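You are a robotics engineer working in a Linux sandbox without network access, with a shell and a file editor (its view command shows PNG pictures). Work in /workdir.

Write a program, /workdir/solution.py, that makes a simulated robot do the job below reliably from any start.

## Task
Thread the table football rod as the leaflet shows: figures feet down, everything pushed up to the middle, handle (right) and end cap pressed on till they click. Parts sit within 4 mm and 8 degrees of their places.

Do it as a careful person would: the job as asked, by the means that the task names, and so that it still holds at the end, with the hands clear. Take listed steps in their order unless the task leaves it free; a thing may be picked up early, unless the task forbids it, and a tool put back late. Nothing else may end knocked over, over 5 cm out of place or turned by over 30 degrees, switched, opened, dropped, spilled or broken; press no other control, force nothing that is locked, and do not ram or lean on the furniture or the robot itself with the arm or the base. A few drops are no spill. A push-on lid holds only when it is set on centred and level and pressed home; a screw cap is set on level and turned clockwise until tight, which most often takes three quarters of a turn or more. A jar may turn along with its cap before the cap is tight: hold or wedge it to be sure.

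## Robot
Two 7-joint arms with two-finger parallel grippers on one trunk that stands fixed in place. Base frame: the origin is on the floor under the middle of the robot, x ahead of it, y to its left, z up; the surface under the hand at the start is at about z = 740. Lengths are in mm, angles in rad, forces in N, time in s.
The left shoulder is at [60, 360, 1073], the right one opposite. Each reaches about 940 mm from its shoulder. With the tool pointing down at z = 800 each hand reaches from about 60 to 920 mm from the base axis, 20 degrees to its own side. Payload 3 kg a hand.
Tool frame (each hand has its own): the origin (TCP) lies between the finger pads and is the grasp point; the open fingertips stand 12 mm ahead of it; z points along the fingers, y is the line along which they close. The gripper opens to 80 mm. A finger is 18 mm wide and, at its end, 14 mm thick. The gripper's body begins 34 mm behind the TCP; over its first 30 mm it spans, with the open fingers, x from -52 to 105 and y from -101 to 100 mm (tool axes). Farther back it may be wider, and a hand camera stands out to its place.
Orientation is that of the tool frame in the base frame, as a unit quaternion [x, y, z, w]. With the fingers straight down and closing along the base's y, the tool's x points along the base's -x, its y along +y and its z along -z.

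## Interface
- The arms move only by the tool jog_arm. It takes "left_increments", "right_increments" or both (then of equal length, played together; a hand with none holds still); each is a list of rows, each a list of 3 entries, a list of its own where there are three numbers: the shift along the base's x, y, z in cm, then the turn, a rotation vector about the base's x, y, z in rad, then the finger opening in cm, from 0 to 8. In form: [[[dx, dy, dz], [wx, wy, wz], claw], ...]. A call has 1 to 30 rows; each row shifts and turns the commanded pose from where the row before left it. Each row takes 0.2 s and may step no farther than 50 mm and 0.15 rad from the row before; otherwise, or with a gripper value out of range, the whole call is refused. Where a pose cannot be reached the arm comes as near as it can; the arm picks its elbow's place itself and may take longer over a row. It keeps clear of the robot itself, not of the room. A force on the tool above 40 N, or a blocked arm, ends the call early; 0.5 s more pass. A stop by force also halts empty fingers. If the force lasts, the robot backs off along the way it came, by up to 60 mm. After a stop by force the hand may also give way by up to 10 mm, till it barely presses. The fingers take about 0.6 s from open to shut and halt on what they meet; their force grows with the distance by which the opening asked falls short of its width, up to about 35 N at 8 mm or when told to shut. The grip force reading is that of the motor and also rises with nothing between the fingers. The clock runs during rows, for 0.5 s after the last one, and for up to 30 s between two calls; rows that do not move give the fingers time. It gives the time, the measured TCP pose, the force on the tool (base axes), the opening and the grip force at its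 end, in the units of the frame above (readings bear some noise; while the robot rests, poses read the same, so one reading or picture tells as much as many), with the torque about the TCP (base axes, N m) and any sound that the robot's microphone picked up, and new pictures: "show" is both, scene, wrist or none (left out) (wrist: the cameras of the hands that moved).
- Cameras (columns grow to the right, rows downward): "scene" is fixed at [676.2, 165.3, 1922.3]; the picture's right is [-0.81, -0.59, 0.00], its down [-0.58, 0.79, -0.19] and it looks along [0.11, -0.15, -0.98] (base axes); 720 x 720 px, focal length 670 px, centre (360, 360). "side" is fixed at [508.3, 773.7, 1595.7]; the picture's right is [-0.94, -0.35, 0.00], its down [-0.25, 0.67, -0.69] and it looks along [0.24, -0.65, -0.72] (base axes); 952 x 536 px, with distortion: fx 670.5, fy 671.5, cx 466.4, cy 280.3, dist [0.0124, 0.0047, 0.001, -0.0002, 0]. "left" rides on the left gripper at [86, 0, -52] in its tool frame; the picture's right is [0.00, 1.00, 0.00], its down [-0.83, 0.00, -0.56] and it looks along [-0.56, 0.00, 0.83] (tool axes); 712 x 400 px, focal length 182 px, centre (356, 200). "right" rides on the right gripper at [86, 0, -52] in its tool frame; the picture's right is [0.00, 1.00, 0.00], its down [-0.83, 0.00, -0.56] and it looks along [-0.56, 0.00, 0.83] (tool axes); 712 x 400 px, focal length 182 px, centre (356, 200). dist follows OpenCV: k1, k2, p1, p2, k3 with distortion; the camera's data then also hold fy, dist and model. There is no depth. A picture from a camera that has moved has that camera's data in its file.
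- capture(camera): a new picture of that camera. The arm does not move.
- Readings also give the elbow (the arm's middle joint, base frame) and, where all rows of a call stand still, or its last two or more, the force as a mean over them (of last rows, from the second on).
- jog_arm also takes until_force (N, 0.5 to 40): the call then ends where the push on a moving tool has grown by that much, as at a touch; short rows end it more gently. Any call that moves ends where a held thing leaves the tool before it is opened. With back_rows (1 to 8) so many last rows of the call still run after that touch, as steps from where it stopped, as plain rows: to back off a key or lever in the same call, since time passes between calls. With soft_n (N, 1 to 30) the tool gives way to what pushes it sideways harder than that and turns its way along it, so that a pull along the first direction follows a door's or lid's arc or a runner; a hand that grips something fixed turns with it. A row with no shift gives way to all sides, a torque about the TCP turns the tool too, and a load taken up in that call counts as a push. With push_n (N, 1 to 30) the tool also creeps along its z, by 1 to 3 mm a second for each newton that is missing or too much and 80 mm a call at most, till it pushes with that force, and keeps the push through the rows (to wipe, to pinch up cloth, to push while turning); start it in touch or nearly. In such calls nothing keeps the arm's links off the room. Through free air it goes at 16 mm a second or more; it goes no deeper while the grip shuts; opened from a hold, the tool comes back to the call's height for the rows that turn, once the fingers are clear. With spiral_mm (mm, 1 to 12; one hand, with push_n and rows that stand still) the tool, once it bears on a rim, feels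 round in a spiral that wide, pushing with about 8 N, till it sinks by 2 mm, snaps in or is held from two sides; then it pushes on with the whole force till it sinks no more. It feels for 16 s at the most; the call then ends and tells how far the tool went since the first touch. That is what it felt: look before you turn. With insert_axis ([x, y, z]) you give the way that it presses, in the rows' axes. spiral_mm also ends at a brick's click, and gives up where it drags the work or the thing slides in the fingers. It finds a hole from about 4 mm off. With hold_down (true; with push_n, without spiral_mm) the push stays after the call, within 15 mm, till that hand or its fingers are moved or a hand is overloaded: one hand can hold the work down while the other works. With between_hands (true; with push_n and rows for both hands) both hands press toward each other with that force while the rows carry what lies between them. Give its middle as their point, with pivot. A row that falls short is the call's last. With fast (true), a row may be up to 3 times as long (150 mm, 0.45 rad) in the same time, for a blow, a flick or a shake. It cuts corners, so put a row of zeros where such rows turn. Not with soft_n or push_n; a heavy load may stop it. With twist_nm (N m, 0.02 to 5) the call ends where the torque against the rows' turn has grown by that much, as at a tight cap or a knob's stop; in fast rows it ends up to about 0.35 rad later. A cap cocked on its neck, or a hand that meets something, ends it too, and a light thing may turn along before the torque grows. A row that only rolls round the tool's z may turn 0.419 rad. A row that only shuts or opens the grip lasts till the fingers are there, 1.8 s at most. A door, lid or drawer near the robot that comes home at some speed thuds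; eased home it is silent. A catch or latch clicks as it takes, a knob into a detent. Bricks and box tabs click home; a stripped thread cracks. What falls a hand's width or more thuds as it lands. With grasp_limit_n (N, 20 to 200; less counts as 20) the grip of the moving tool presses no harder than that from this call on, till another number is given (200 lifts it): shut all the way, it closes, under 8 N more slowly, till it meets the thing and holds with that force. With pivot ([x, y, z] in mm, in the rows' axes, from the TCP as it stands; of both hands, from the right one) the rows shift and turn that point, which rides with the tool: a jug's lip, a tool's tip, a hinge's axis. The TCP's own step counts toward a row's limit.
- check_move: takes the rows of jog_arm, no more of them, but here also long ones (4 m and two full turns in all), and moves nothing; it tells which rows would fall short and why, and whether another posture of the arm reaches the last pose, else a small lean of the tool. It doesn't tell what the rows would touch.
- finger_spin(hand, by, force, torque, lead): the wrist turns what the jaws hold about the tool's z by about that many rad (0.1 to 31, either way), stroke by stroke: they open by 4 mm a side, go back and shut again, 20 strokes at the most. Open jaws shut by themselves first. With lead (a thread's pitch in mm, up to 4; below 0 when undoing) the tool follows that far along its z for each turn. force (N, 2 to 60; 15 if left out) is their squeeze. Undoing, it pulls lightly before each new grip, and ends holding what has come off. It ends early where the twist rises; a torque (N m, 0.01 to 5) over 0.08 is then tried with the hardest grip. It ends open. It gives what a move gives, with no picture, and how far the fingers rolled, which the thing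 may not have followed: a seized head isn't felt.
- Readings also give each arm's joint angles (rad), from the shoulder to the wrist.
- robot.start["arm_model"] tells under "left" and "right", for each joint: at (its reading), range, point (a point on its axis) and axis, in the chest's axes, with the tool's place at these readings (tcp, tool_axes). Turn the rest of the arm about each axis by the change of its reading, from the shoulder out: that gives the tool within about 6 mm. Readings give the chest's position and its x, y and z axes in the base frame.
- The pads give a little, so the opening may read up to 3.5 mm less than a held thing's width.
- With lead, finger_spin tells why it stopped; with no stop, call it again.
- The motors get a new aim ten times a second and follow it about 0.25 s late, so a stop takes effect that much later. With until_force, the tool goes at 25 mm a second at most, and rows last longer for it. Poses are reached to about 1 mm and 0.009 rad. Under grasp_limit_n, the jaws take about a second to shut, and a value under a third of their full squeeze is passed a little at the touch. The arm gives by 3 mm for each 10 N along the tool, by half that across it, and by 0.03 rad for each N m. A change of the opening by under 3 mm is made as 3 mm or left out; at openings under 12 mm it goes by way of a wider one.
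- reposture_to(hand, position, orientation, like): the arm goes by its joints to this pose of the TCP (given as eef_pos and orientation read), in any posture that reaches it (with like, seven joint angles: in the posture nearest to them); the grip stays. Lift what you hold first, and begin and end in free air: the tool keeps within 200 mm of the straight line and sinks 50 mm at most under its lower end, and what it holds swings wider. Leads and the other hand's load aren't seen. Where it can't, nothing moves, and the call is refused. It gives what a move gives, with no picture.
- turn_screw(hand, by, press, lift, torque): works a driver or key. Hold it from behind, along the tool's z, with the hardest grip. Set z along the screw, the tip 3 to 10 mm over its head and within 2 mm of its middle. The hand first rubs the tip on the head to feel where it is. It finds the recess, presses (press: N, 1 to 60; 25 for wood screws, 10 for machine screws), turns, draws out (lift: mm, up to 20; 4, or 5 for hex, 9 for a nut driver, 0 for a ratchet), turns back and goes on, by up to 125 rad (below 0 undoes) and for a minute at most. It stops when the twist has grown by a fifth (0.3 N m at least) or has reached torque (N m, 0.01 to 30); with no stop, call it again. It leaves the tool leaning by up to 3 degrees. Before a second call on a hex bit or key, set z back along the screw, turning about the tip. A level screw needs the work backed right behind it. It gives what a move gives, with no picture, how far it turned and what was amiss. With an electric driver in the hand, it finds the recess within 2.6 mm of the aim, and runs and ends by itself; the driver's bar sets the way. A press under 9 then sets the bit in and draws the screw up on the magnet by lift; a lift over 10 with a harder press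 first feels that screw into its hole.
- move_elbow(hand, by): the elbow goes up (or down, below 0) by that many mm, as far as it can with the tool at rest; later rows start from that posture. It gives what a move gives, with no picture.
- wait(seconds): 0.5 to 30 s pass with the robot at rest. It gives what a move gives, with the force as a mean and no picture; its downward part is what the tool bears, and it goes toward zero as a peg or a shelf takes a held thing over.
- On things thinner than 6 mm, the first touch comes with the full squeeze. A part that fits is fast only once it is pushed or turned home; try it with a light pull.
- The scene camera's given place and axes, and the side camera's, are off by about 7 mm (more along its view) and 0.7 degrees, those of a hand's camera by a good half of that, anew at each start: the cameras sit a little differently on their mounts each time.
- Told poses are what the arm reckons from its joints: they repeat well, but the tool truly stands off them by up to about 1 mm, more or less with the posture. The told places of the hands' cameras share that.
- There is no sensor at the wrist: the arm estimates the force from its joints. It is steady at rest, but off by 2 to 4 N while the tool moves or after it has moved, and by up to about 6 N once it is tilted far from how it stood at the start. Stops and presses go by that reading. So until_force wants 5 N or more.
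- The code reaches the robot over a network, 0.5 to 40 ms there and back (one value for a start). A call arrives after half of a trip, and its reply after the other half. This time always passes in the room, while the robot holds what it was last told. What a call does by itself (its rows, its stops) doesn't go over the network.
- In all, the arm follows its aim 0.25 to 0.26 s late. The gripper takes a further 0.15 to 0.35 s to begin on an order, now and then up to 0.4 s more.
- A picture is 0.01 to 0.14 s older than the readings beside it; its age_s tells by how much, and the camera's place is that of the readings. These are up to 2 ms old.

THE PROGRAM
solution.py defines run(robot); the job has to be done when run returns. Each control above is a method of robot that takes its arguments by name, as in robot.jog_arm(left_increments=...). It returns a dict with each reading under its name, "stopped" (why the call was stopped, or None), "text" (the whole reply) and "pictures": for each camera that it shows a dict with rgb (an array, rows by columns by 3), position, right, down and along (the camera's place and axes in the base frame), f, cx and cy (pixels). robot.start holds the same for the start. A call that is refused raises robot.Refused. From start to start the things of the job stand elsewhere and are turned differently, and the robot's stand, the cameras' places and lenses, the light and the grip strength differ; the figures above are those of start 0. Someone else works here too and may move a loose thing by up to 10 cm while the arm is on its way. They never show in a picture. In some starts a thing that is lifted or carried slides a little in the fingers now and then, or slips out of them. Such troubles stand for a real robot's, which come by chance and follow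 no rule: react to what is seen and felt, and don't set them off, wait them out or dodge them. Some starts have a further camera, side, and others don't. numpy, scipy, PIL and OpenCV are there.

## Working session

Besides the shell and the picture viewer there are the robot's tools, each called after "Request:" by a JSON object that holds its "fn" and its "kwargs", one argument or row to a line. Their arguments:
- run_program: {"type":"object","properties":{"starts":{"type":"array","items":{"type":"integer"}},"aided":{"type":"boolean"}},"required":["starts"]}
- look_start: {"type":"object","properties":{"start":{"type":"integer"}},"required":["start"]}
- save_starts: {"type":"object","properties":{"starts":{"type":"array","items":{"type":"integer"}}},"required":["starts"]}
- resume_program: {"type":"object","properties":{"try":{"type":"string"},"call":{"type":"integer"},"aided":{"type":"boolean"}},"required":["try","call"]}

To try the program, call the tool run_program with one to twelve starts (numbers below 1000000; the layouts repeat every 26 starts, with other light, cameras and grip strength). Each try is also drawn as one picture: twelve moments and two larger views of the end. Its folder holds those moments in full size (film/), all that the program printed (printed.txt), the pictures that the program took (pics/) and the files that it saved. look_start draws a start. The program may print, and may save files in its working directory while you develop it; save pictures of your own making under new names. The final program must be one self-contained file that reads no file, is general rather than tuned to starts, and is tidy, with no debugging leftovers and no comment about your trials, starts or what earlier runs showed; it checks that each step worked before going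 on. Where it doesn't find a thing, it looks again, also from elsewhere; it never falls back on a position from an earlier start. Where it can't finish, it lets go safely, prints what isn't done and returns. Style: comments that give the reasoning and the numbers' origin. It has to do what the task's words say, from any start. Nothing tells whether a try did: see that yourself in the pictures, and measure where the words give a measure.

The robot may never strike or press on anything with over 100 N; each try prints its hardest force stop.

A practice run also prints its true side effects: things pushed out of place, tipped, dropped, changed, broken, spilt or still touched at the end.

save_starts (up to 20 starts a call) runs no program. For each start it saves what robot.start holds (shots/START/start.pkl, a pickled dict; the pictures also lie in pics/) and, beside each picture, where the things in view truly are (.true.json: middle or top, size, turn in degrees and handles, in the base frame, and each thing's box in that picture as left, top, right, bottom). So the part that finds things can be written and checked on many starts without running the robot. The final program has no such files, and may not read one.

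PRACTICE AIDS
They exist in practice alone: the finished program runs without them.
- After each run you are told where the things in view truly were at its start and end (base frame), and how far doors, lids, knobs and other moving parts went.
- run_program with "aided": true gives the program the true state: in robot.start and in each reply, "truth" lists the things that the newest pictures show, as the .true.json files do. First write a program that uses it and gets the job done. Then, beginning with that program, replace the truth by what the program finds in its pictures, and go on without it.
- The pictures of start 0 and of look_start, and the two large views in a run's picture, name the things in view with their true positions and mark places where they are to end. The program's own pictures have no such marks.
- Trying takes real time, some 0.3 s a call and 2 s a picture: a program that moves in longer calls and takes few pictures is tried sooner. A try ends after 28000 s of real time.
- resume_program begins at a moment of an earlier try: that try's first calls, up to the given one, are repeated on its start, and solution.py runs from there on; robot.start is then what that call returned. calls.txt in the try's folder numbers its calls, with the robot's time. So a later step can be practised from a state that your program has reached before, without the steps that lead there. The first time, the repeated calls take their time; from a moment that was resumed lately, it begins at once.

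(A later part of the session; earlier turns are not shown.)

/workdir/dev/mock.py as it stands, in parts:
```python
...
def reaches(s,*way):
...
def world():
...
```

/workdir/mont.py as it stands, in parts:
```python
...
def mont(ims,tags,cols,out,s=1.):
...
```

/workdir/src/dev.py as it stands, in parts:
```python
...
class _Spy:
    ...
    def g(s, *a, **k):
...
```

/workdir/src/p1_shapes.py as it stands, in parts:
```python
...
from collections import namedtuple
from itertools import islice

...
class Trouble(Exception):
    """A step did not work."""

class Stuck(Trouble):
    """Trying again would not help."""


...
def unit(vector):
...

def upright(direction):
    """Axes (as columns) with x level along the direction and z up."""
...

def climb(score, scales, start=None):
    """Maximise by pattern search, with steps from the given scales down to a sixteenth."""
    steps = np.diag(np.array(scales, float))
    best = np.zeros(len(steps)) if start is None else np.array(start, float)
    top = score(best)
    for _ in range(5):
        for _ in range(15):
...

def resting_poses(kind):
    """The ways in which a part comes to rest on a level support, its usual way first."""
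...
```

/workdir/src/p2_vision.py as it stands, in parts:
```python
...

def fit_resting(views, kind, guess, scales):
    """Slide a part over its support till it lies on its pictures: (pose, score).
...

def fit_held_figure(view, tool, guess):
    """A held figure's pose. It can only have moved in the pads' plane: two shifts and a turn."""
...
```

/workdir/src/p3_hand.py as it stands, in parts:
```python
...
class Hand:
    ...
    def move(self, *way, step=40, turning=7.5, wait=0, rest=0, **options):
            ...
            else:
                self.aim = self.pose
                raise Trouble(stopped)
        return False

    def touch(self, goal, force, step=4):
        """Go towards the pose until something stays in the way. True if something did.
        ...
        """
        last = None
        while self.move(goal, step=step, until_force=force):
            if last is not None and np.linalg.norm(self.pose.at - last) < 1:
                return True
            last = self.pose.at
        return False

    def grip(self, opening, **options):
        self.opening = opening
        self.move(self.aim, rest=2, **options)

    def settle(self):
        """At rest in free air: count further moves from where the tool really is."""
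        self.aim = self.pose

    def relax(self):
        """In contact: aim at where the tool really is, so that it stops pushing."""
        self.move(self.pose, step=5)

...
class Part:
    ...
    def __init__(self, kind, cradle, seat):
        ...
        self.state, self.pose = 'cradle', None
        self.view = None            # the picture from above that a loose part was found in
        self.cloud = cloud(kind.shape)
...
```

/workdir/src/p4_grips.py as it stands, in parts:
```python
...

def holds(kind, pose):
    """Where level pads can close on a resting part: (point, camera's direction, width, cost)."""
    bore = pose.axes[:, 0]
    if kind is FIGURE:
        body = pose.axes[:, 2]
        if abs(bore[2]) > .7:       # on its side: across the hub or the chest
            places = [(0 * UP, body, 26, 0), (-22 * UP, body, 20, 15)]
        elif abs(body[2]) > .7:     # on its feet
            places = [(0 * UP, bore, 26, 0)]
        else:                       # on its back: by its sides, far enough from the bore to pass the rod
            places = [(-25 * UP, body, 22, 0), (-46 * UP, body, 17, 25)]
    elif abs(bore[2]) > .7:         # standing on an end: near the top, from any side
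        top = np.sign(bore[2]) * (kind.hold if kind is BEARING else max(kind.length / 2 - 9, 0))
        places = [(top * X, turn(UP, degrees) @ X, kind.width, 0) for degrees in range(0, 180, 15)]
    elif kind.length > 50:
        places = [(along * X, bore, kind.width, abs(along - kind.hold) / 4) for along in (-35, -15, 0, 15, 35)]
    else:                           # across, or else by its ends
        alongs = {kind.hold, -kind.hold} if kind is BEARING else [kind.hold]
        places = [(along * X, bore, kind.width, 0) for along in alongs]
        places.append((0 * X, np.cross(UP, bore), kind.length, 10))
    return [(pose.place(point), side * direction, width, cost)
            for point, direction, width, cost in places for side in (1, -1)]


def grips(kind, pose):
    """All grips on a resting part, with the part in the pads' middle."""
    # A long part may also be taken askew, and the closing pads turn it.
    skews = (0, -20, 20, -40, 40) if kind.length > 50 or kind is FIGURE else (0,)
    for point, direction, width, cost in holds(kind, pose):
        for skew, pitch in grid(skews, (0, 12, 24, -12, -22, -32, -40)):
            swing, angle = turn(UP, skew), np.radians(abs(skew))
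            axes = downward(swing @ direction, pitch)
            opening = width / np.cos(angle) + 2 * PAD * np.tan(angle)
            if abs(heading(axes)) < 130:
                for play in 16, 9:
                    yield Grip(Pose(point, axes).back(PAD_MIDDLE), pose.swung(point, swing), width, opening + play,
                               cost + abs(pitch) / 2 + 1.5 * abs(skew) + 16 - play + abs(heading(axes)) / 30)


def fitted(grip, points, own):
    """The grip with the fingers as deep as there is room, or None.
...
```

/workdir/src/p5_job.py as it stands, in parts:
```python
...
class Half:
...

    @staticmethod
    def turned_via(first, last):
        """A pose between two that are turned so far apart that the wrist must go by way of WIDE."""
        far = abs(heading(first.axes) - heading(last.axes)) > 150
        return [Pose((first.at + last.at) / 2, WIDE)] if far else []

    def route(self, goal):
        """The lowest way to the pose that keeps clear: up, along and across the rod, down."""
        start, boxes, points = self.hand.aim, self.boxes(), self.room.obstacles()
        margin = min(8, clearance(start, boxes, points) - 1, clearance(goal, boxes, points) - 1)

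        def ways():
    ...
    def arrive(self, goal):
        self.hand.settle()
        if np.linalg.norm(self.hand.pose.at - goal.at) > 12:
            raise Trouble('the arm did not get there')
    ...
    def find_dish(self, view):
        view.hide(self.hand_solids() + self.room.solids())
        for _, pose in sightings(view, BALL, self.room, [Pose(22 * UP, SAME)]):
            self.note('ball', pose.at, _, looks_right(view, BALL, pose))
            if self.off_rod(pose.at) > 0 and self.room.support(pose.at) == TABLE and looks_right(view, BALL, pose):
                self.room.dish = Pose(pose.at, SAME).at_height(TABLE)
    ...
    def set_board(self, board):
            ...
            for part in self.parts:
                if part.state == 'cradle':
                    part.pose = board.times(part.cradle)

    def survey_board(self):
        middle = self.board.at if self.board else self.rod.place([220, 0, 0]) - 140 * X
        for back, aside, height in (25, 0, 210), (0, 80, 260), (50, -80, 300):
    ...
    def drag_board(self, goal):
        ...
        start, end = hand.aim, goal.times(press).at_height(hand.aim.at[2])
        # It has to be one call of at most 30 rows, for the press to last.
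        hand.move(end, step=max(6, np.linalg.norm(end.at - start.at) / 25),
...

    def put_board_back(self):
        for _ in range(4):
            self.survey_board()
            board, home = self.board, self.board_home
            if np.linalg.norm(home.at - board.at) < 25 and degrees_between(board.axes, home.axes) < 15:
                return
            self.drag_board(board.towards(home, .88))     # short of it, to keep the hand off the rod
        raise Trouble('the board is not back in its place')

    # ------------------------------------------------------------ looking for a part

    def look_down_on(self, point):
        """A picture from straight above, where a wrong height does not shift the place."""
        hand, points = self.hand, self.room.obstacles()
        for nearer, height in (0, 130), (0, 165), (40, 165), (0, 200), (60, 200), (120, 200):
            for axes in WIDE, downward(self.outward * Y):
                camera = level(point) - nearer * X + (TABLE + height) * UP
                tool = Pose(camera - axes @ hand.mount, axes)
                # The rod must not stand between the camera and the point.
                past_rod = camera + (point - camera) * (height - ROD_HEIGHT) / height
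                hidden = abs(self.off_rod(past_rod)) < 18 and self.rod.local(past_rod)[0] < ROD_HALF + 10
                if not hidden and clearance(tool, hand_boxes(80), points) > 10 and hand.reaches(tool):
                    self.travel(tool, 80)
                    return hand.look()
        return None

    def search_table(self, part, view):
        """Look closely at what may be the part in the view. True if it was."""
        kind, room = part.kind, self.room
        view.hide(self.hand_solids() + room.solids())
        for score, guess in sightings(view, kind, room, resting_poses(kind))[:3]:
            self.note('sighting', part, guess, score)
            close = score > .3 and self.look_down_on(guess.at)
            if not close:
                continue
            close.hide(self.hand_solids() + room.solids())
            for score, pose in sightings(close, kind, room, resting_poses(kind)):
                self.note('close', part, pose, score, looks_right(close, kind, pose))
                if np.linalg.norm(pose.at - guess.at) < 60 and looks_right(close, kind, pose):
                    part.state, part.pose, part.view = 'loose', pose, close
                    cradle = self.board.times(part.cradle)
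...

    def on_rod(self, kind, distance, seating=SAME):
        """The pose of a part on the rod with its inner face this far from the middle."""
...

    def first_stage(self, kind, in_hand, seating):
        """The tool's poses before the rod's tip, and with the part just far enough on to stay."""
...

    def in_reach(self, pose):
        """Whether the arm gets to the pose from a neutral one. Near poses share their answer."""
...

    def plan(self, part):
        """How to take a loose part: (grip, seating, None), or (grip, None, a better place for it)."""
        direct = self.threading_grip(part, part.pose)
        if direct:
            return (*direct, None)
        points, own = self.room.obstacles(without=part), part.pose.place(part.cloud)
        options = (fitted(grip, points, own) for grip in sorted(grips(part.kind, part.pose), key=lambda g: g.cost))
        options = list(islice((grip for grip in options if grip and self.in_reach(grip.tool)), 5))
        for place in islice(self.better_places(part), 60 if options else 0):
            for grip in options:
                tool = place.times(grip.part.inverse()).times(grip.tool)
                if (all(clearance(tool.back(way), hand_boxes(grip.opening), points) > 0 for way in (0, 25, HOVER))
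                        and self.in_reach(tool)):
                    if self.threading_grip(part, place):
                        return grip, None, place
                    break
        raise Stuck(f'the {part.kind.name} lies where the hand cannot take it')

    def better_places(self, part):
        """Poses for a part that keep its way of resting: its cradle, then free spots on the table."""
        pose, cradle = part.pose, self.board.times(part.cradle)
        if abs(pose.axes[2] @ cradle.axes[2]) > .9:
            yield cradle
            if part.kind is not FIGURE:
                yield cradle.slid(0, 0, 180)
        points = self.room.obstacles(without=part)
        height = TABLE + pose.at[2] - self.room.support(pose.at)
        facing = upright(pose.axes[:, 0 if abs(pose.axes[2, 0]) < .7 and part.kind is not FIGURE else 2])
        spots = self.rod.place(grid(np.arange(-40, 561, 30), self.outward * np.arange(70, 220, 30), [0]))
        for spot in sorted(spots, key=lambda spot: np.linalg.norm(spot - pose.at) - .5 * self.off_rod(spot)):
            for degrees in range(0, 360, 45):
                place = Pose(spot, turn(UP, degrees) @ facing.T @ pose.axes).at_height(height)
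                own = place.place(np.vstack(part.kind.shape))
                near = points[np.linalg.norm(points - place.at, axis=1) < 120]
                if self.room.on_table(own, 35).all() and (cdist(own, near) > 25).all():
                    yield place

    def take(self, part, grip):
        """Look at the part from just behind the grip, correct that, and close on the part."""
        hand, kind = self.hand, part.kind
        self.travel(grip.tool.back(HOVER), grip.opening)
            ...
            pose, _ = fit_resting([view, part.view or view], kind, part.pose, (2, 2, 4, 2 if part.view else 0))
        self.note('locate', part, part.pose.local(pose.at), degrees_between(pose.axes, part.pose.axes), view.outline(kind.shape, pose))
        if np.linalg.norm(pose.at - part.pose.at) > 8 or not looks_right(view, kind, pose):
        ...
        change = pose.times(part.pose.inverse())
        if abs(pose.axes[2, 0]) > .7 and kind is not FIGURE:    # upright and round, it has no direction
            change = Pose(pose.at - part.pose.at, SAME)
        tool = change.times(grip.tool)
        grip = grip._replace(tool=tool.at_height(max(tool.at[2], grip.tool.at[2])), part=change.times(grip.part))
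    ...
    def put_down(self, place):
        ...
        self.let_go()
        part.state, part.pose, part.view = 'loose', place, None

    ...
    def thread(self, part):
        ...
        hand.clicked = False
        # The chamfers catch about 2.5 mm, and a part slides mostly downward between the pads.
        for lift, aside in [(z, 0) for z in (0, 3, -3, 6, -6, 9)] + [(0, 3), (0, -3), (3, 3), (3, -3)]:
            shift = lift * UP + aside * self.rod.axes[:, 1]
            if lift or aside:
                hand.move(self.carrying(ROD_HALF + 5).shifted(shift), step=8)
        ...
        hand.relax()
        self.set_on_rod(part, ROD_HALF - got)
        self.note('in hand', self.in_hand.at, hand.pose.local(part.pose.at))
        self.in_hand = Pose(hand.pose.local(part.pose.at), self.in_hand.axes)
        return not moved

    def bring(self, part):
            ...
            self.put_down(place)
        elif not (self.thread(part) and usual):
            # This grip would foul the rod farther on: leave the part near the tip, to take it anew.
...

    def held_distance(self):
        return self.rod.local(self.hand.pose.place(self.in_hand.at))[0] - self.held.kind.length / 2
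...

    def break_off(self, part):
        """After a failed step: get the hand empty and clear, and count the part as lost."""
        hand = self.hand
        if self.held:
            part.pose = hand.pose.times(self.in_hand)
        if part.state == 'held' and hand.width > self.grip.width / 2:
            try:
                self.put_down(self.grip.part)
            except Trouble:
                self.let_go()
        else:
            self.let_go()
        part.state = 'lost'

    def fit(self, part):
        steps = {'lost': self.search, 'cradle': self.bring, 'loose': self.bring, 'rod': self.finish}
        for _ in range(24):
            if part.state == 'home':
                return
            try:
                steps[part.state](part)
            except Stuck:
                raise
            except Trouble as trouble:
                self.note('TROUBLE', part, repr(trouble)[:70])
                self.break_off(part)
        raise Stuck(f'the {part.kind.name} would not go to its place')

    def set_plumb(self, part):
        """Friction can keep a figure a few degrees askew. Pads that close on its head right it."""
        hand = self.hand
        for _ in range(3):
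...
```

```bash
cd /workdir && cp -r src old/src_023 && python3 - <<'EOF'
import re
def sub(path, old, new, count=1):
    s = open(path).read()
    assert s.count(old) >= 1, (path, old[:60])
    assert count != 1 or s.count(old) == 1, ('many', old[:60])
    open(path, 'w').write(s.replace(old, new))
def between(path, a, b, new):
    s = open(path).read(); i = s.index(a); j = s.index(b, i) if b else len(s)
    open(path, 'w').write(s[:i] + new + s[j:])
P1, P2, P3, P4, P5 = ['src/' + n for n in ('p1_shapes.py', 'p2_vision.py', 'p3_hand.py', 'p4_grips.py', 'p5_job.py')]

sub(P1, '''class Stuck(Trouble):''', '''class Jolt(Trouble):
    """The arm stopped at its force limit, which even a light touch on a hard thing can set off."""


class Stuck(Trouble):''')
sub(P1, '''def upright(direction):''', '''def turn_onto(first, second):
    """The least turn that takes one direction to the other."""
    return Rotation.align_vectors([second], [first])[0].as_matrix()


def upright(direction):''')
sub(P1, '''def climb(score, scales, start=None):
    """Maximise by pattern search, with steps from the given scales down to a sixteenth."""
    steps = np.diag(np.array(scales, float))
    best = np.zeros(len(steps)) if start is None else np.array(start, float)
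    top = score(best)
    for _ in range(5):''', '''def climb(score, scales, start=None, rounds=5):
    """Maximise by pattern search. The steps begin at the given scales and halve with each round."""
    steps = np.diag(np.array(scales, float))[np.nonzero(scales)]
    best = np.zeros(len(scales)) if start is None else np.array(start, float)
    top = score(best)
    for _ in range(rounds):''')
sub(P1, '''def resting_poses(kind):''', '''def middle_of(kind):
    corners = np.vstack(kind.shape)
    return (corners.min(0) + corners.max(0)) / 2


def resting_poses(kind):''')

between(P2, 'def fit_resting(', 'def fit_held_figure', '''def likeness(view, kind, pose, area):
    """How well the picture shows the part in this pose, where it should fill that many pixels."""
    score = view.cover(kind.shape, pose, kind.colour)[0] / area + view.outline(kind.shape, pose)
    # The bore's rim counts as far as it faces the camera. It tells which way a part is turned.
    facing = unit(pose.local(view.position))[0]
    if kind is not BALL and (facing < 0 or kind.name not in DEPTH):
        rim = lathe((np.sign(facing) * kind.length / 2, BORE / 2))
        score += .6 * abs(facing) * (view.outline([rim], pose) - .3)
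    return score


def fit_resting(views, kind, guess, scales):
    """Slide a part over its support till it lies on its pictures. Scales: x, y and degrees."""
    areas = [view.cover(kind.shape, guess, kind.colour)[1] for view in views]

    def score(change):
        pose = guess.slid(*change)
        return sum(view.cover(kind.shape, pose, kind.colour)[0] / area + view.outline(kind.shape, pose)
                   for view, area in zip(views, areas))

    return guess.slid(*climb(score, scales)[0])


def sightings(view, kind, room, ways):
    """Patches of the part's colour, the likeliest first: (score, poses that would explain it)."""
    pixels = np.stack(np.meshgrid(*map(np.arange, view.size)), -1) + .5
    mask = (cv2.blur(view.maps[kind.colour], (3, 3)) > 0) & room.on_table(view.on_plane(pixels, TABLE + 10))
    mask = cv2.morphologyEx(mask.astype(np.uint8), cv2.MORPH_CLOSE, np.ones((3, 3)))
    _, _, stats, middles = cv2.connectedComponentsWithStats(mask)
    middle, found = middle_of(kind), []
    for index in 1 + np.argsort(-stats[1:, cv2.CC_STAT_AREA])[:8]:
        size, options = stats[index, cv2.CC_STAT_AREA], []
        for way in ways:
            rise = way.place(middle)[2]
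            support = room.support(view.on_plane(middles[index], TABLE + 4 + rise))
            point = view.on_plane(middles[index], support + rise)
            start = Pose(point - way.axes @ middle, way.axes)
            area = view.cover(kind.shape, start, kind.colour)[1]
            if not .15 < size / area < 8:
                continue

            def score(pose):
                return likeness(view, kind, pose, max(size, view.cover(kind.shape, pose, kind.colour)[1]))

            # A part whose ends differ is tried both ways round, since the two look much alike.
            ends_differ = kind.name in DEPTH or kind is FIGURE
            guess = max((start.swung(point, turn(UP, yaw)) for yaw in range(0, 180, 15)), key=score)
            for guess in [guess, guess.swung(point, turn(UP, 180))][:1 + ends_differ]:
                change, top = climb(lambda c: score(guess.slid(*c)), (4, 4, 8), rounds=4)
                options.append((top, guess.slid(*change)))
        if options:
            options.sort(key=lambda option: -option[0])
            found.append((options[0][0], [pose for _, pose in options]))
    return sorted(found, key=lambda sighting: -sighting[0])


def fit_loose(views, kind, guesses):
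    """A fallen part's pose from several pictures. It may be propped on a cradle or a board's edge."""
    areas = [np.median([view.cover(kind.shape, guess, kind.colour)[1] for guess in guesses]) for view in views]

    def moved(guess, change):
        middle, along = guess.place(middle_of(kind)), min(guess.axes.T[[0, 2]], key=lambda axis: abs(axis[2]))
        tilt = Rotation.from_rotvec(upright(along)[:, :2] @ np.radians(change[4:])).as_matrix()
        return guess.swung(middle, turn(UP, change[3]) @ tilt).shifted(change[:3])

    def fit(guess, start, scale, rounds):
        def score(change):
            # Lying flat is likelier, so a tilt or a rise has to show clearly.
            doubt = .004 * abs(change[2]) + .002 * np.linalg.norm(change[4:])
            pose = moved(guess, change)
            return np.mean([likeness(view, kind, pose, area) for view, area in zip(views, areas)]) - doubt
        return *climb(score, scale * np.array([1, 1, 1, 3, 4, 4]), start, rounds), guess

    rough = sorted((fit(guess, None, 4, 2) for guess in guesses), key=lambda result: -result[1])
    change, top, guess = max((fit(guess, change, 2, 3) for change, _, guess in rough[:3]), key=lambda r: r[1])
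    return moved(guess, change), top


''')

sub(P3, '''            else:
                self.aim = self.pose
                raise Trouble(stopped)
        return False
''', '''            else:
                self.aim = self.pose
                raise (Jolt if 'passed its limit' in stopped else Trouble)(stopped)
        return False
''')
between(P3, '        last = None\n        while self.move', '    def settle', '''        last = None
        for _ in range(12):
            with suppress(Jolt):
                if not self.move(goal, step=step, until_force=force):
                    return False
            if last is not None and np.linalg.norm(self.pose.at - last) < 1:
                break
            last = self.pose.at
        return True

    def grip(self, opening, **options):
        self.opening = opening
        try:
            self.move(self.aim, rest=2, **options)
        except Jolt:    # which halts the fingers too
            self.move(self.aim, rest=2, **options)

''')
sub(P1, 'from itertools import islice', 'from contextlib import suppress\nfrom itertools import islice')
sub(P3, "self.view = None            # the picture from above that a loose part was found in", "self.views = []             # the picture from above that a loose part was found in")

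between(P4, 'def holds(', 'def fitted', '''def holds(kind, pose):
    """Where pads can close on a resting part: (point, normal of the two faces, width, cost)."""
    bore = pose.axes[:, 0]
    across = [unit(np.cross(UP, bore))] if abs(bore[2]) < .98 else [
        unit(np.cross(turn(UP, degrees) @ X, bore)) for degrees in range(0, 180, 15)]
    if kind is FIGURE:
        # By hub or chest from front and back, or by its sides far enough from the bore to pass the rod.
        front = pose.axes[:, 1]
        places = [(0 * UP, front, 26, 0), (-22 * UP, front, 20, 15), (-25 * UP, bore, 22, 0), (-46 * UP, bore, 17, 25)]
    elif abs(bore[2]) > .7:         # standing on an end: near the top
        top = np.sign(bore[2]) * (kind.hold if kind is BEARING else max(kind.length / 2 - 9, 0))
        places = [(top * X, normal, kind.width, 0) for normal in across]
    elif kind.length > 50:
        places = [(along * X, *across, kind.width, abs(along - kind.hold) / 4) for along in (-35, -15, 0, 15, 35)]
    else:                           # across, or else by its ends
        alongs = {kind.hold, -kind.hold} if kind is BEARING else [kind.hold]
        places = [(along * X, *across, kind.width, 0) for along in alongs] + [(0 * X, bore, kind.length, 10)]
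    return [(pose.place(point), side * normal, width, cost + 40 * abs(normal[2]))
            for point, normal, width, cost in places for side in (1, -1) if abs(normal[2]) < .72]


def grips(kind, pose):
    """All grips on a resting part, with level pads and the part in their middle."""
    # A long part may also be taken askew, and the closing pads turn it.
    skews = (0, -20, 20, -40, 40) if kind.length > 50 or kind is FIGURE else (0,)
    for point, normal, width, cost in holds(kind, pose):
        for skew in skews:
            closing, angle = turn(UP, skew) @ unit(level(normal)), np.radians(abs(skew))
            lined_up = pose.swung(point, turn_onto(normal, closing))
            opening = width / np.cos(angle) + 2 * PAD * np.tan(angle) + 14 * abs(normal[2])
            for pitch, play in grid((0, 12, 24, -12, -22, -32, -40), (16, 9)):
                axes = downward(np.cross(UP, closing), pitch)
                if abs(heading(axes)) < 130:
                    yield Grip(Pose(point, axes).back(PAD_MIDDLE), lined_up, width, opening + play,
                               cost + abs(pitch) / 2 + 1.5 * abs(skew) + 16 - play + abs(heading(axes)) / 30)


''')

sub(P5, '''        for _, pose in sightings(view, BALL, self.room, [Pose(22 * UP, SAME)]):
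            self.note('ball', pose.at, _, looks_right(view, BALL, pose))
''', '''        for _, [pose] in sightings(view, BALL, self.room, [Pose(22 * UP, SAME)]):
''')
between(P5, '''        # It has to be one call of at most 30 rows''', '''        hand.settle()
        hand.move(hand.aim.shifted(45 * UP)''', '''        with suppress(Jolt):    # it has to be one call of at most 30 rows, for the press to last
            hand.move(end, step=max(6, np.linalg.norm(end.at - start.at) / 25),
                      turning=max(1.4, degrees_between(start.axes, end.axes) / 25), wait=4, push_n=24)
''')
between(P5, '    def put_board_back', '    def on_rod(', '''    def put_board_back(self):
        """Push the board back to its place, with the open fingertips at its near edge."""
        hand = self.hand
        edge = Pose(np.array([0, self.outward * (BOARD_HALF[1] + PAD), TIPS - 5.5]), downward(self.outward * Y))
        for _ in range(4):
            self.survey_board()
            board, home = self.board, self.board_home
            if np.linalg.norm(home.at - board.at) < 25 and degrees_between(board.axes, home.axes) < 15:
                return
            start, end = board.times(edge), board.towards(home, .93).times(edge)
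            behind = start.shifted(10 * start.axes[:, 0])
            self.travel(behind.back(30), 80)
            if hand.touch(behind, 6):
                hand.move(hand.aim.back(1.5))
            for pose in start, end:
                if hand.touch(pose.at_height(hand.aim.at[2]), 15):      # sliding takes about 4 N
                    break
            hand.move(hand.aim.shifted(6 * hand.aim.axes[:, 0]).back(35))
        raise Trouble('the board is not back in its place')

    # ------------------------------------------------------------ looking for a part

    def look_down_on(self, point, shift):
        """A picture from about this far aside of straight above the point, or None."""
        hand, points = self.hand, self.room.obstacles()
        for nearer, height in (0, 130), (0, 165), (40, 165), (0, 200), (60, 200), (120, 200):
            for axes in WIDE, downward(self.outward * Y):
                camera = level(point) + [shift[0] - nearer, shift[1], TABLE + height]
                tool = Pose(camera - axes @ hand.mount, axes)
                # The rod must not stand between the camera and the point.
                past_rod = camera + (point - camera) * (height - ROD_HEIGHT) / height
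                hidden = abs(self.off_rod(past_rod)) < 18 and self.rod.local(past_rod)[0] < ROD_HALF + 10
                if not hidden and clearance(tool, hand_boxes(80), points) > 10 and hand.reaches(tool):
                    with suppress(Trouble):
                        self.travel(tool, 80)
                    view = hand.look()
                    view.hide(self.hand_solids() + self.room.solids())
                    return view
        return None

    def search_table(self, part, view):
        """Look closely at what may be the part in the view. True if it was."""
        kind, room, ways = part.kind, self.room, resting_poses(part.kind)
        view.hide(self.hand_solids() + room.solids())
        for score, (seen, *_) in sightings(view, kind, room, ways)[:3]:
            self.note('sighting', part, seen, score)
            above = score > .3 and self.look_down_on(seen.at, (0, 0))
            near = [poses for _, poses in (sightings(above, kind, room, ways) if above else [])
                    if np.linalg.norm(poses[0].at - seen.at) < 60]
            if not near:
                continue
            middle = near[0][0].place(middle_of(kind))
            views = [above, *filter(None, [self.look_down_on(middle, (-50, aside)) for aside in (80, -80)])]
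            pose, top = fit_loose(views, kind, near[0])
            self.note('close', part, pose, top, [looks_right(view, kind, pose) for view in views])
            if np.mean([looks_right(view, kind, pose) for view in views]) >= .5:
                part.state, part.pose, part.views = 'loose', pose, [above]
                cradle = self.board.times(part.cradle)
                lined_up = pose.axes[:, 0] @ cradle.axes[:, 0]
                if kind.name not in DEPTH:
                    lined_up = abs(lined_up)
                if kind is FIGURE:
                    lined_up = min(lined_up, pose.axes[2, 2])
                if np.linalg.norm(pose.at - cradle.at) < 6 and lined_up > .98:
                    part.state, part.pose = 'cradle', Pose(level(pose.at) + cradle.at[2] * UP, cradle.axes)
                return True
        return False

''')
between(P5, '    def plan(self, part)', '    def take(self', '''    def plan(self, part):
        """How to take a loose part: (grip, seating, None), or (grip, None, a better place for it)."""
        direct = self.threading_grip(part, part.pose)
        if direct:
            return (*direct, None)
        points, own = self.room.obstacles(without=part), part.pose.place(part.cloud)
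        options = (fitted(grip, points, own) for grip in sorted(grips(part.kind, part.pose), key=lambda g: g.cost))
        options = list(islice((grip for grip in options if grip and self.in_reach(grip.tool)), 5))
        moving = options and self.way_to_move(part, part.pose, options)
        if not moving:
            raise Stuck(f'the {part.kind.name} lies where the hand cannot take it')
        return moving[0], None, moving[1]

    def way_to_move(self, part, pose, options):
        """One of the grips, and a place that it gets the part to and from where that can be threaded."""
        points = self.room.obstacles(without=part)
        for place in islice(self.better_places(part, pose), 60):
            for grip in options:
                tool = place.times(grip.part.inverse()).times(grip.tool)
                if (all(clearance(tool.back(way), hand_boxes(grip.opening), points) > 0 for way in (0, 25, HOVER))
                        and self.in_reach(tool)):
                    if self.threading_grip(part, place):
                        return grip, place
                    break
        return None

    def better_places(self, part, pose):
        """Level poses for a part that lies much like this: its cradle, then free spots on the table."""
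        kind, cradle = part.kind, self.board.times(part.cradle)
        ups = pose.axes.T if kind is FIGURE else [pose.axes[:, 0], unit(np.cross(pose.axes[:, 0], np.cross(UP, pose.axes[:, 0]) + 1e-9))]
        up = max([*ups, *np.negative(ups)], key=lambda axis: axis[2])
        axes = turn_onto(up, UP) @ pose.axes
        facing = upright(min(axes.T[[0, 2]], key=lambda axis: abs(axis[2])))
        if abs(axes[2, 0]) < .5 and (kind is not FIGURE or axes[2, 2] > .5):
            for degrees in 0, 180:
                yield Pose(cradle.at, turn(UP, degrees) @ cradle.axes @ upright(axes[:, 0]).T @ axes)
        points = self.room.obstacles(without=part)
        height = TABLE - (np.vstack(kind.shape) @ axes[2]).min()
        spots = self.rod.place(grid(np.arange(-40, 561, 30), self.outward * np.arange(70, 220, 30), [0]))
        for spot in sorted(spots, key=lambda spot: np.linalg.norm(spot - pose.at) - .5 * self.off_rod(spot)):
            for degrees in range(0, 360, 45):
                place = Pose(spot, turn(UP, degrees) @ facing.T @ axes).at_height(height)
                own = place.place(np.vstack(kind.shape))
                near = points[np.linalg.norm(points - place.at, axis=1) < 120]
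                if self.room.on_table(own, 35).all() and (cdist(own, near) > 25).all():
                    yield place

''')
between(P5, "        if part.state == 'cradle':\n            pose, _ = fit_resting", "        self.note('locate'", '''        if part.state == 'cradle':
            pose = fit_resting([view], kind, part.pose, (2, 2, 0))
        else:
            pose = fit_resting([view, *part.views], kind, part.pose, (2, 2, 4 * (kind is FIGURE or abs(part.pose.axes[2, 0]) < .98)))
''')
sub(P5, '''        if abs(pose.axes[2, 0]) > .7 and kind is not FIGURE:    # upright and round, it has no direction
            change = Pose(pose.at - part.pose.at, SAME)
''', '')
sub(P5, "part.state, part.pose, part.view = 'loose', place, None", "part.state, part.pose, part.views = 'lost', place, []")
between(P5, "        # The chamfers catch about 2.5 mm", "            if lift or aside:", '''        # The chamfers catch about 2.5 mm. A part slides between the pads, mostly downward.
        along, pads = self.rod.axes[:, 0], hand.aim.axes[:, 1]
        upward = UP if abs(pads @ along) > .7 else unit(np.cross(along, pads))
        upward = upward * np.sign(upward[2] + 1e-6)
        for lift, aside in [(z, 0) for z in (0, 3, -3, 6, -6, 9)] + list(grid((0, 4, -4), (3.5, -3.5))):
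            shift = lift * upward + aside * np.cross(along, upward)
''')
sub(P5, '''        self.set_on_rod(part, ROD_HALF - got)
        self.note('in hand', self.in_hand.at, hand.pose.local(part.pose.at))
        self.in_hand = Pose(hand.pose.local(part.pose.at), self.in_hand.axes)
        return not moved
''', '''        self.note('in hand', self.in_hand.at, hand.pose.local(self.on_rod(kind, ROD_HALF - got).at))
        self.in_hand = Pose(hand.pose.local(self.on_rod(kind, ROD_HALF - got).at), self.in_hand.axes)
        return not moved and got > depth - 3
''')
between(P5, "        elif not (self.thread(part) and usual):", "    def held_distance", '''        elif self.thread(part) and usual:
            self.set_on_rod(part, self.held_distance())
        else:
            self.leave_on_tip(part)

    def leave_on_tip(self, part):
        """This grip would foul the rod farther on: slide the part just far enough to take it anew."""
        hand = self.hand
        # A part that is askew in the fingers binds, till the hand gives way and the rod has turned it.
        for _ in range(3):
            with suppress(Jolt):
                hand.move(self.first_stage(part.kind, self.in_hand, self.seating)[1], step=2, rest=1, soft_n=5)
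            hand.settle()
            distance = self.held_distance()
            self.in_hand = Pose(hand.pose.local(self.on_rod(part.kind, distance).at), self.in_hand.axes)
            self.note('tip', part, distance - self.first_distance(part.kind), hand.force)
            if distance < self.first_distance(part.kind) + 8:
                self.set_on_rod(part, distance)
                self.let_go()
                part.state = 'lost'
                return
        hand.move(self.carrying(ROD_HALF + 20), step=4, soft_n=5)
        hand.settle()
        raise Trouble(f'the {part.kind.name} binds on the rod')

''')
between(P5, "    def first_stage(", "    def in_reach", '''    @staticmethod
    def first_distance(kind):
        """From here on a part stays on the rod by itself, and a finger finds the rod under it."""
        return ROD_HALF - DEPTH[kind.name] + 3 if kind.name in DEPTH else ROD_HALF - kind.length / 2 - 20

    def first_stage(self, kind, in_hand, seating):
        """The tool's poses before the rod's tip, and with the part just far enough on to stay."""
        return [self.on_rod(kind, distance, seating).times(in_hand.inverse())
                for distance in (ROD_HALF + GAP, self.first_distance(kind))]

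''')
between(P5, "    def break_off(", "    def set_plumb", '''    def break_off(self, part):
        """After a failed step: get the hand empty and clear, and count the part as lost."""
        hand = self.hand
        if self.held:
            part.pose = hand.pose.times(self.in_hand)
        if part.state == 'held' and hand.width > self.grip.width / 2:
            grip = self.grip._replace(part=self.grip.tool.times(self.in_hand))
            moving = self.way_to_move(part, self.grip.part, [grip])
            part.state = 'lost'     # if putting it down fails as well, the fingers just open
            self.put_down(moving[1] if moving else self.grip.part)
        else:
            self.let_go()
        part.state = 'lost'

    def fit(self, part):
        steps = {'lost': self.search, 'cradle': self.bring, 'loose': self.bring, 'rod': self.finish}
        failed = False
        for _ in range(40):
            if part.state == 'home':
                return
            try:
                (self.break_off if failed else steps[part.state])(part)
                failed = False
            except Stuck:
                raise
            except Trouble as trouble:
                self.note('TROUBLE', part, repr(trouble)[:70])
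                failed = True
        raise Stuck(f'the {part.kind.name} would not go to its place')

''')
EOF
sh mk.sh dev_skip.py dev_inject.py; cat dev/t3.py | head -40; cat dev/mock.py | head -70
```

```text
import sys,glob,re; sys.path.insert(0,'/workdir/dev'); sys.path.insert(0,'/workdir')
from t1 import *; from mont import mont
def fit_held2(view, kind, tool, guess):
    area = view.cover(kind.shape, guess, kind.colour)[1]
    face = np.sign(guess.local(view.position)[0]) * kind.length / 2
    edges = kind.shape + [lathe((face, BORE / 2)), lathe((face, kind.width / 2))]
    def moved(change):
        swing = turn(tool.axes[:, 1], change[2])
        shift = tool.axes @ [change[0], 0, change[1]]
        return Pose(tool.at + swing @ (guess.at - tool.at) + shift, swing @ guess.axes)
    def colour(change):
        return view.cover(kind.shape, moved(change), kind.colour)[0] / area
    def score(change):
        return colour(change) + view.outline(edges, moved(change)) - .01 * np.linalg.norm(change / [2, 8, 4])
    starts = sorted(grid((-8., 0, 8), np.arange(-4, 37., 4), np.arange(-30, 31., 10)), key=colour)[-3:]
    change, _ = max((climb(score, (2, 2, 4), start) for start in [np.zeros(3), *starts]), key=lambda r: r[1])
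    return moved(change), change, view.outline(edges, moved(change)), view.cover(kind.shape, moved(change), kind.colour)
def draw(v,rgb,shape,pose,s=3,box=(276,130,436,360)):
    im=cv2.resize(rgb[box[1]:box[3],box[0]:box[2]],None,fx=s,fy=s,interpolation=cv2.INTER_CUBIC)
    for so in shape:
        h=cv2.convexHull(((v.project(pose.place(so))-box[:2])*s).astype(np.int32)); cv2.polylines(im,[h],True,(0,255,255),1)
    return im
if __name__=='__main__':
  ims=[];tags=[];R=[]
  for run in sorted(glob.glob('/workdir/runs/019*')):
    L=log(run);N=open(run+'/notes.txt').read().split('\n')
    for i,l in enumerate(N):
        if 'held figure' in l:
            k=int(re.search(r'pic (\d+)',N[i-1]).group(1));x=L[k];v=View(x['pic'],x['pos'],x['cast']);tool=Pose(x['p'],x['R'])
            t0=time.time();p,c,o,cv=fit_held2(v,FIGURE,tool,tool.times(Pose(np.array([0,0,4.]),FLIP:=np.diag([1.,-1,-1]))))
            R.append(np.r_[c,o*10,cv[0]/cv[1]*10])
            if abs(c[1])>3 or abs(c[2])>3 or len(ims)==0: print(run[-3:],k,x['w'],R[-1],round(time.time()-t0,1));ims.append(draw(v,x['pic']['rgb'],FIGURE.shape,p,2));tags.append(run[-3:])
  R=np.array(R);R=R[abs(R[:,1])<3];print(R.mean(0),R.std(0),R.min(0),R.max(0))
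  mont(ims,tags,5,'/workdir/v/a.png')
import sys,time;sys.path.insert(0,'/workdir')
import kin,pickle,numpy as np
np.set_printoptions(precision=1,suppress=True,linewidth=220)
for f in('p1_shapes','p2_vision','p3_hand','p4_grips','p5_job'): exec(open(f'/workdir/src/{f}.py').read())
class Rb: start=kin.d
_c={}
def reaches(s,*way):
    s.calls=getattr(s,'calls',0)+1
    q=None;prev=s.aim
    for p in way:
        key=(s.side,tuple(np.round(p.at)),tuple(np.round(p.axes.ravel(),2)))
        if key not in _c:
            n=int(degrees_between(prev.axes,p.axes)/50)+1
            for k in range(1,n+1):
                m=prev.towards(p,k/n); q,e,a=kin.ik(s.side,m.at,m.axes,q)
            _c[key]=(q,e<1.5 and a<.01)
        q,ok=_c[key];prev=p
        if not ok: return False
    return True
Hand.reaches=reaches
def world():
    room=Room();R,L=Half(Rb,room,'right',-1,HANDLE),Half(Rb,room,'left',1,CAP)
    room.rod=Pose(np.array([820,80,854.5]),upright(Y));room.stand=room.rod.at_height(TABLE)
    for h,y in (R,-130),(L,360):
        h.rod=Pose(room.rod.at,upright(h.outward*Y));h.set_board(Pose(np.array([646,y,748.]),h.rod.axes))
    room.dish=Pose(np.array([690,-420,740.]),SAME)
    return room,R,L
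def upto(h,k):
    for i,p in enumerate(h.parts):
        p.state='cradle';p.pose=h.board.times(p.cradle)
        if i<k: p.state='home';p.pose=h.on_rod(p.kind,p.seat)
if __name__=='__main__':
    room,R,L=world();rng=np.random.default_rng(int(sys.argv[1]))
    for n in range(int(sys.argv[2])):
        h=(R,L)[n%2];k=rng.integers(9);upto(R,9);upto(L,0);upto(h,k);part=h.parts[k];ways=resting_poses(part.kind)
        while 1:
            m=rng.integers(len(ways))
            if part.kind is FIGURE and m==0 or part.kind is WASHER and m==0: continue
            p=h.rod.place([rng.uniform(200,540),h.outward*rng.uniform(-50,220),0]);yaw=rng.uniform(-180,180) if rng.random()<.5 else rng.normal(90,10)
            pose=Pose(p,turn(UP,yaw)@ways[m].axes).at_height(room.support(p)+ways[m].at[2])
            if cdist(pose.place(part.cloud),(lambda P:P[(np.linalg.norm(P-pose.at,axis=1)<120)&(abs(P[:,2]-748)>.1)])(room.obstacles(part))).min(initial=99)>3 and len({room.support(c) for c in pose.place(part.cloud)})==1: break
        part.state='loose';part.pose=pose;t=time.time();h.hand.calls=0
        try:
            g,s,pl=h.plan(part);r=f'head {heading(g.tool.axes):.0f} pitch {np.degrees(np.arcsin(-g.tool.axes[2,0])):.0f} w {g.width} op {g.opening:.0f} dz {g.tool.at[2]-pose.at[2]:.1f} '+(f'place {pl.at}' if pl else f'direct {(h.first_stage(part.kind,g.tool.inverse().times(g.part),s)[0].axes[:,2])}')
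        except Stuck: r='STUCK'
        print(h.hand.side[0],k,part.kind.name,'mode',m,'at',h.rod.local(pose.at)[:2]*[1,h.outward],f'yaw {yaw:.0f}',r,f'{time.time()-t:.1f}s {h.hand.calls}',flush=True)
```

```bash
cd /workdir && cat > dev/t5.py <<'EOF'
import sys,time,glob;sys.path.insert(0,'/workdir');sys.path.insert(0,'/workdir/dev')
from mock import *; from lib0 import log; from mont import mont
KINDS={k.name:k for k in (FIGURE,TUBE,WASHER,SPRING,BUMPER,BEARING,HANDLE,CAP)}
def view_of(x,hide=True):
    v=View(x['pic'],x['pos'],x['cast'])
    if hide: v.hide([Pose(x['p'],x['R']).place(box(*zip(lo,hi))) for lo,hi in hand_boxes(x['w'])[3:]]+[s.astype(float) for s in x['solids']])
    return v
def room_of(x):
    room,R,L=world()
    for h,b in zip((R,L),x['boards']): h.board=b and Pose(*b)
    return room
def crop(v,rgb,kind,pose,r=55,s=2,draw=True):
    c=np.clip(v.project(pose.place(middle_of(kind))).astype(int),r,v.size-r);o=c-r
    im=cv2.resize(rgb[o[1]:o[1]+2*r,o[0]:o[0]+2*r],None,fx=s,fy=s,interpolation=cv2.INTER_CUBIC)
    for so in edges(v,kind,pose) if draw else []:
        cv2.polylines(im,[cv2.convexHull(((v.project(pose.place(so))-o)*s).astype(np.int32))],True,(0,255,255),1)
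    return im
if __name__=='__main__':
    L=log('runs/023_start205');ims=[]
    for idx in (8,9),(14,15),(12,),(19,):
        vs=[view_of(L[i]) if i not in(9,15) else view_of(L[i],False) for i in idx];room=room_of(L[idx[0]]);t=time.time()
        S=sightings(vs[0],FIGURE,room,resting_poses(FIGURE));t1=time.time()-t
        p,top=fit_loose(vs,FIGURE,S[0][1]);print(idx,S[0][0],p.place(middle_of(FIGURE)),p.axes[:,0]*100,p.axes[:,2]*100,round(top,2),round(t1,1),round(time.time()-t,1))
        ims+=[crop(v,L[i]['pic']['rgb'],FIGURE,p,80) for v,i in zip(vs,idx)]
    mont(ims,['']*9,3,'/workdir/v/a.png')
EOF
python3 dev/t5.py; timeout 400 python3 dev/mock.py 1 14
```

```text
(8, 9) 1.6125595346735082 [688.7  90.  754. ] [ -2.7  -7.3 -99.7] [-10.5  99.2  -7. ] 1.72 0.4 1.5
(14, 15) 1.6035297969978994 [681.5  98.  752. ] [  4.3  -5.5 -99.8] [-61.4  78.6  -7. ] 1.59 0.4 1.4
(12,) 1.4054897571729243 [680.4  98.5 752. ] [  -0.    0. -100.] [-62.9  77.7   0. ] 1.33 0.6 1.1
(19,) 1.5091878005214248 [ 760.4 -320.1  749.2] [ 89.7 -43.7  -7. ] [-43.1 -89.8   8.7] 1.58 0.6 1.0
r 4 spring mode 1 at [523.2 -11.1] yaw 99 head 105 pitch -22 w 21 op 37 dz 24.5 direct [ 0.   0.9 -0.4] 5.2s 24
l 7 bearing mode 0 at [481.4  60.5] yaw 93 head 87 pitch -0 w 35 op 51 dz 4.5 direct [ 0.  0. -1.] 0.4s 3
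r 7 bearing mode 1 at [383.  39.] yaw 85 head 90 pitch -40 w 35 op 51 dz 15.4 direct [-0.   0.8 -0.6] 0.9s 3
l 1 tube mode 0 at [245.6  58.8] yaw -86 STUCK 10.1s 0
r 4 spring mode 0 at [295.3  81. ] yaw 63 STUCK 0.6s 0
l 6 bumper mode 0 at [384.   24.8] yaw 169 STUCK 0.3s 0
r 6 bumper mode 0 at [418.1 180.2] yaw 89 head -89 pitch -0 w 29 op 45 dz 4.5 direct [ 0.  0. -1.] 0.3s 3
l 0 figure mode 1 at [265.1 -28. ] yaw 99 STUCK 1.9s 0
r 7 bearing mode 1 at [360.4  24. ] yaw 52 STUCK 3.1s 0
l 7 bearing mode 0 at [484.1  26.1] yaw 50 head -50 pitch -0 w 35 op 51 dz 4.5 direct [ 0.  0. -1.] 0.5s 3
r 6 bumper mode 1 at [527.6  -9.4] yaw 142 head -30 pitch 12 w 29 op 45 dz 6.4 direct [ 0.   1.  -0.2] 10.9s 39
l 7 bearing mode 0 at [481.1 189.1] yaw 98 head 82 pitch -0 w 35 op 51 dz 4.5 direct [ 0.  0. -1.] 0.1s 1
r 6 bumper mode 1 at [272.  174.4] yaw 117 head 0 pitch -12 w 29 op 45 dz 6.4 direct [-0.   1.  -0.2] 0.1s 1
l 4 spring mode 0 at [327.5  35.5] yaw 99 STUCK 0.5s 0
```

View /workdir/v/a.png

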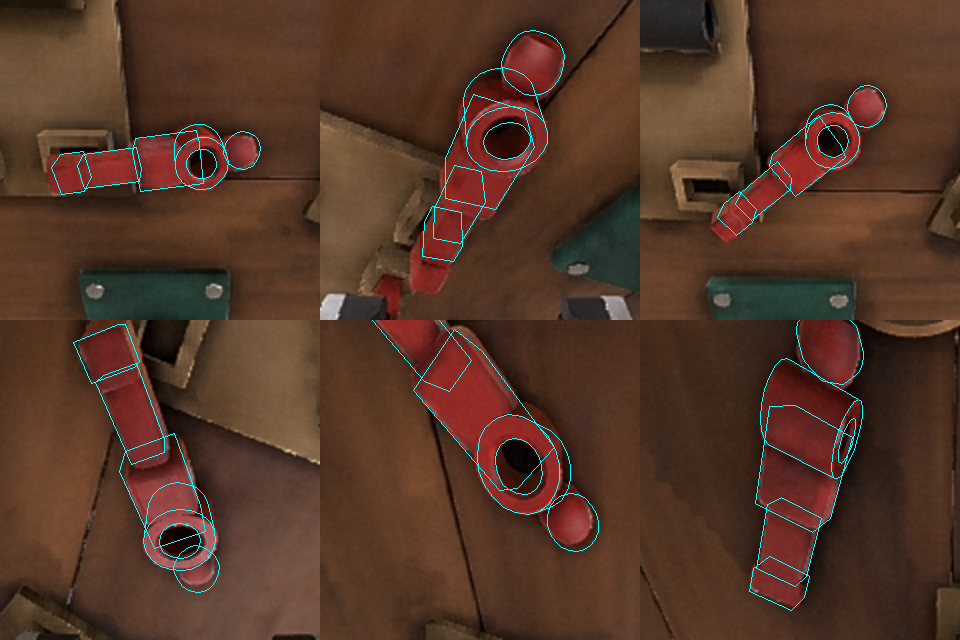

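```bash
cd /workdir && cat > dev/ed.py <<'EOF'
def sub(path, old, new, count=1):
    s = open(path).read()
    assert s.count(old) >= 1, (path, old[:60])
    assert count != 1 or s.count(old) == 1, ('many', old[:60])
    open(path, 'w').write(s.replace(old, new))
def between(path, a, b, new):
    s = open(path).read(); i = s.index(a); j = s.index(b, i) if b else len(s)
    open(path, 'w').write(s[:i] + new + s[j:])
P1, P2, P3, P4, P5 = ['/workdir/src/' + n for n in ('p1_shapes.py', 'p2_vision.py', 'p3_hand.py', 'p4_grips.py', 'p5_job.py')]
EOF
python3 - <<'EOF'
exec(open('/workdir/dev/ed.py').read())
between(P2, '    def moved(guess, change):', '    def fit(guess, start', '''    corners = np.vstack(kind.shape)

    def moved(guess, change):
        middle, along = guess.place(middle_of(kind)), min(guess.axes.T[[0, 2]], key=lambda axis: abs(axis[2]))
        tilt = Rotation.from_rotvec(upright(along)[:, :2] @ np.radians(change[4:])).as_matrix()
        pose = guess.swung(middle, turn(UP, change[3]) @ tilt)
        # A tilt keeps the lowest point on the support, and a rise keeps the place in the first picture.
        rise = change[2] + guess.place(corners)[:, 2].min() - pose.place(corners)[:, 2].min()
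        sight = views[0].position - middle
        return pose.shifted(level(change[:3]) + rise * sight / sight[2])

''')
sub(P2, '''for view in views]

    corners = np.vstack(kind.shape)
''', '''for view in views]
    corners = np.vstack(kind.shape)
''')
sub(P2, '''    rough = sorted((fit(guess, None, 4, 2) for guess in guesses), key=lambda result: -result[1])
''', '''    starts = [(0, 0, 0, 0, *tilt) for tilt in ((0, 0), (0, 18), (0, -18), (30, 0), (-30, 0))]
    rough = sorted((fit(guess, start, 4, 2) for guess in guesses for start in starts), key=lambda r: -r[1])
''')
EOF
python3 dev/t5.py; sh mk.sh dev_skip.py dev_inject.py
```

```text
(8, 9) 1.6125595346735082 [686.6  90.3 760.2] [  4.7 -24.  -97. ] [ -4.7  96.9 -24.2] 1.84 0.5 5.5
(14, 15) 1.6035297969978994 [681.1  98.  753.2] [  2.1  -2.8 -99.9] [-61.5  78.8  -3.5] 1.6 0.4 4.9
(12,) 1.4054897571729243 [681.   98.3 750. ] [  -0.    0. -100.] [-62.9  77.7   0. ] 1.33 0.6 3.5
(19,) 1.5091878005214248 [ 760.8 -319.9  748.7] [ 89.4 -43.6 -10.5] [-42.9 -89.9   8.7] 1.57 0.6 2.7
```

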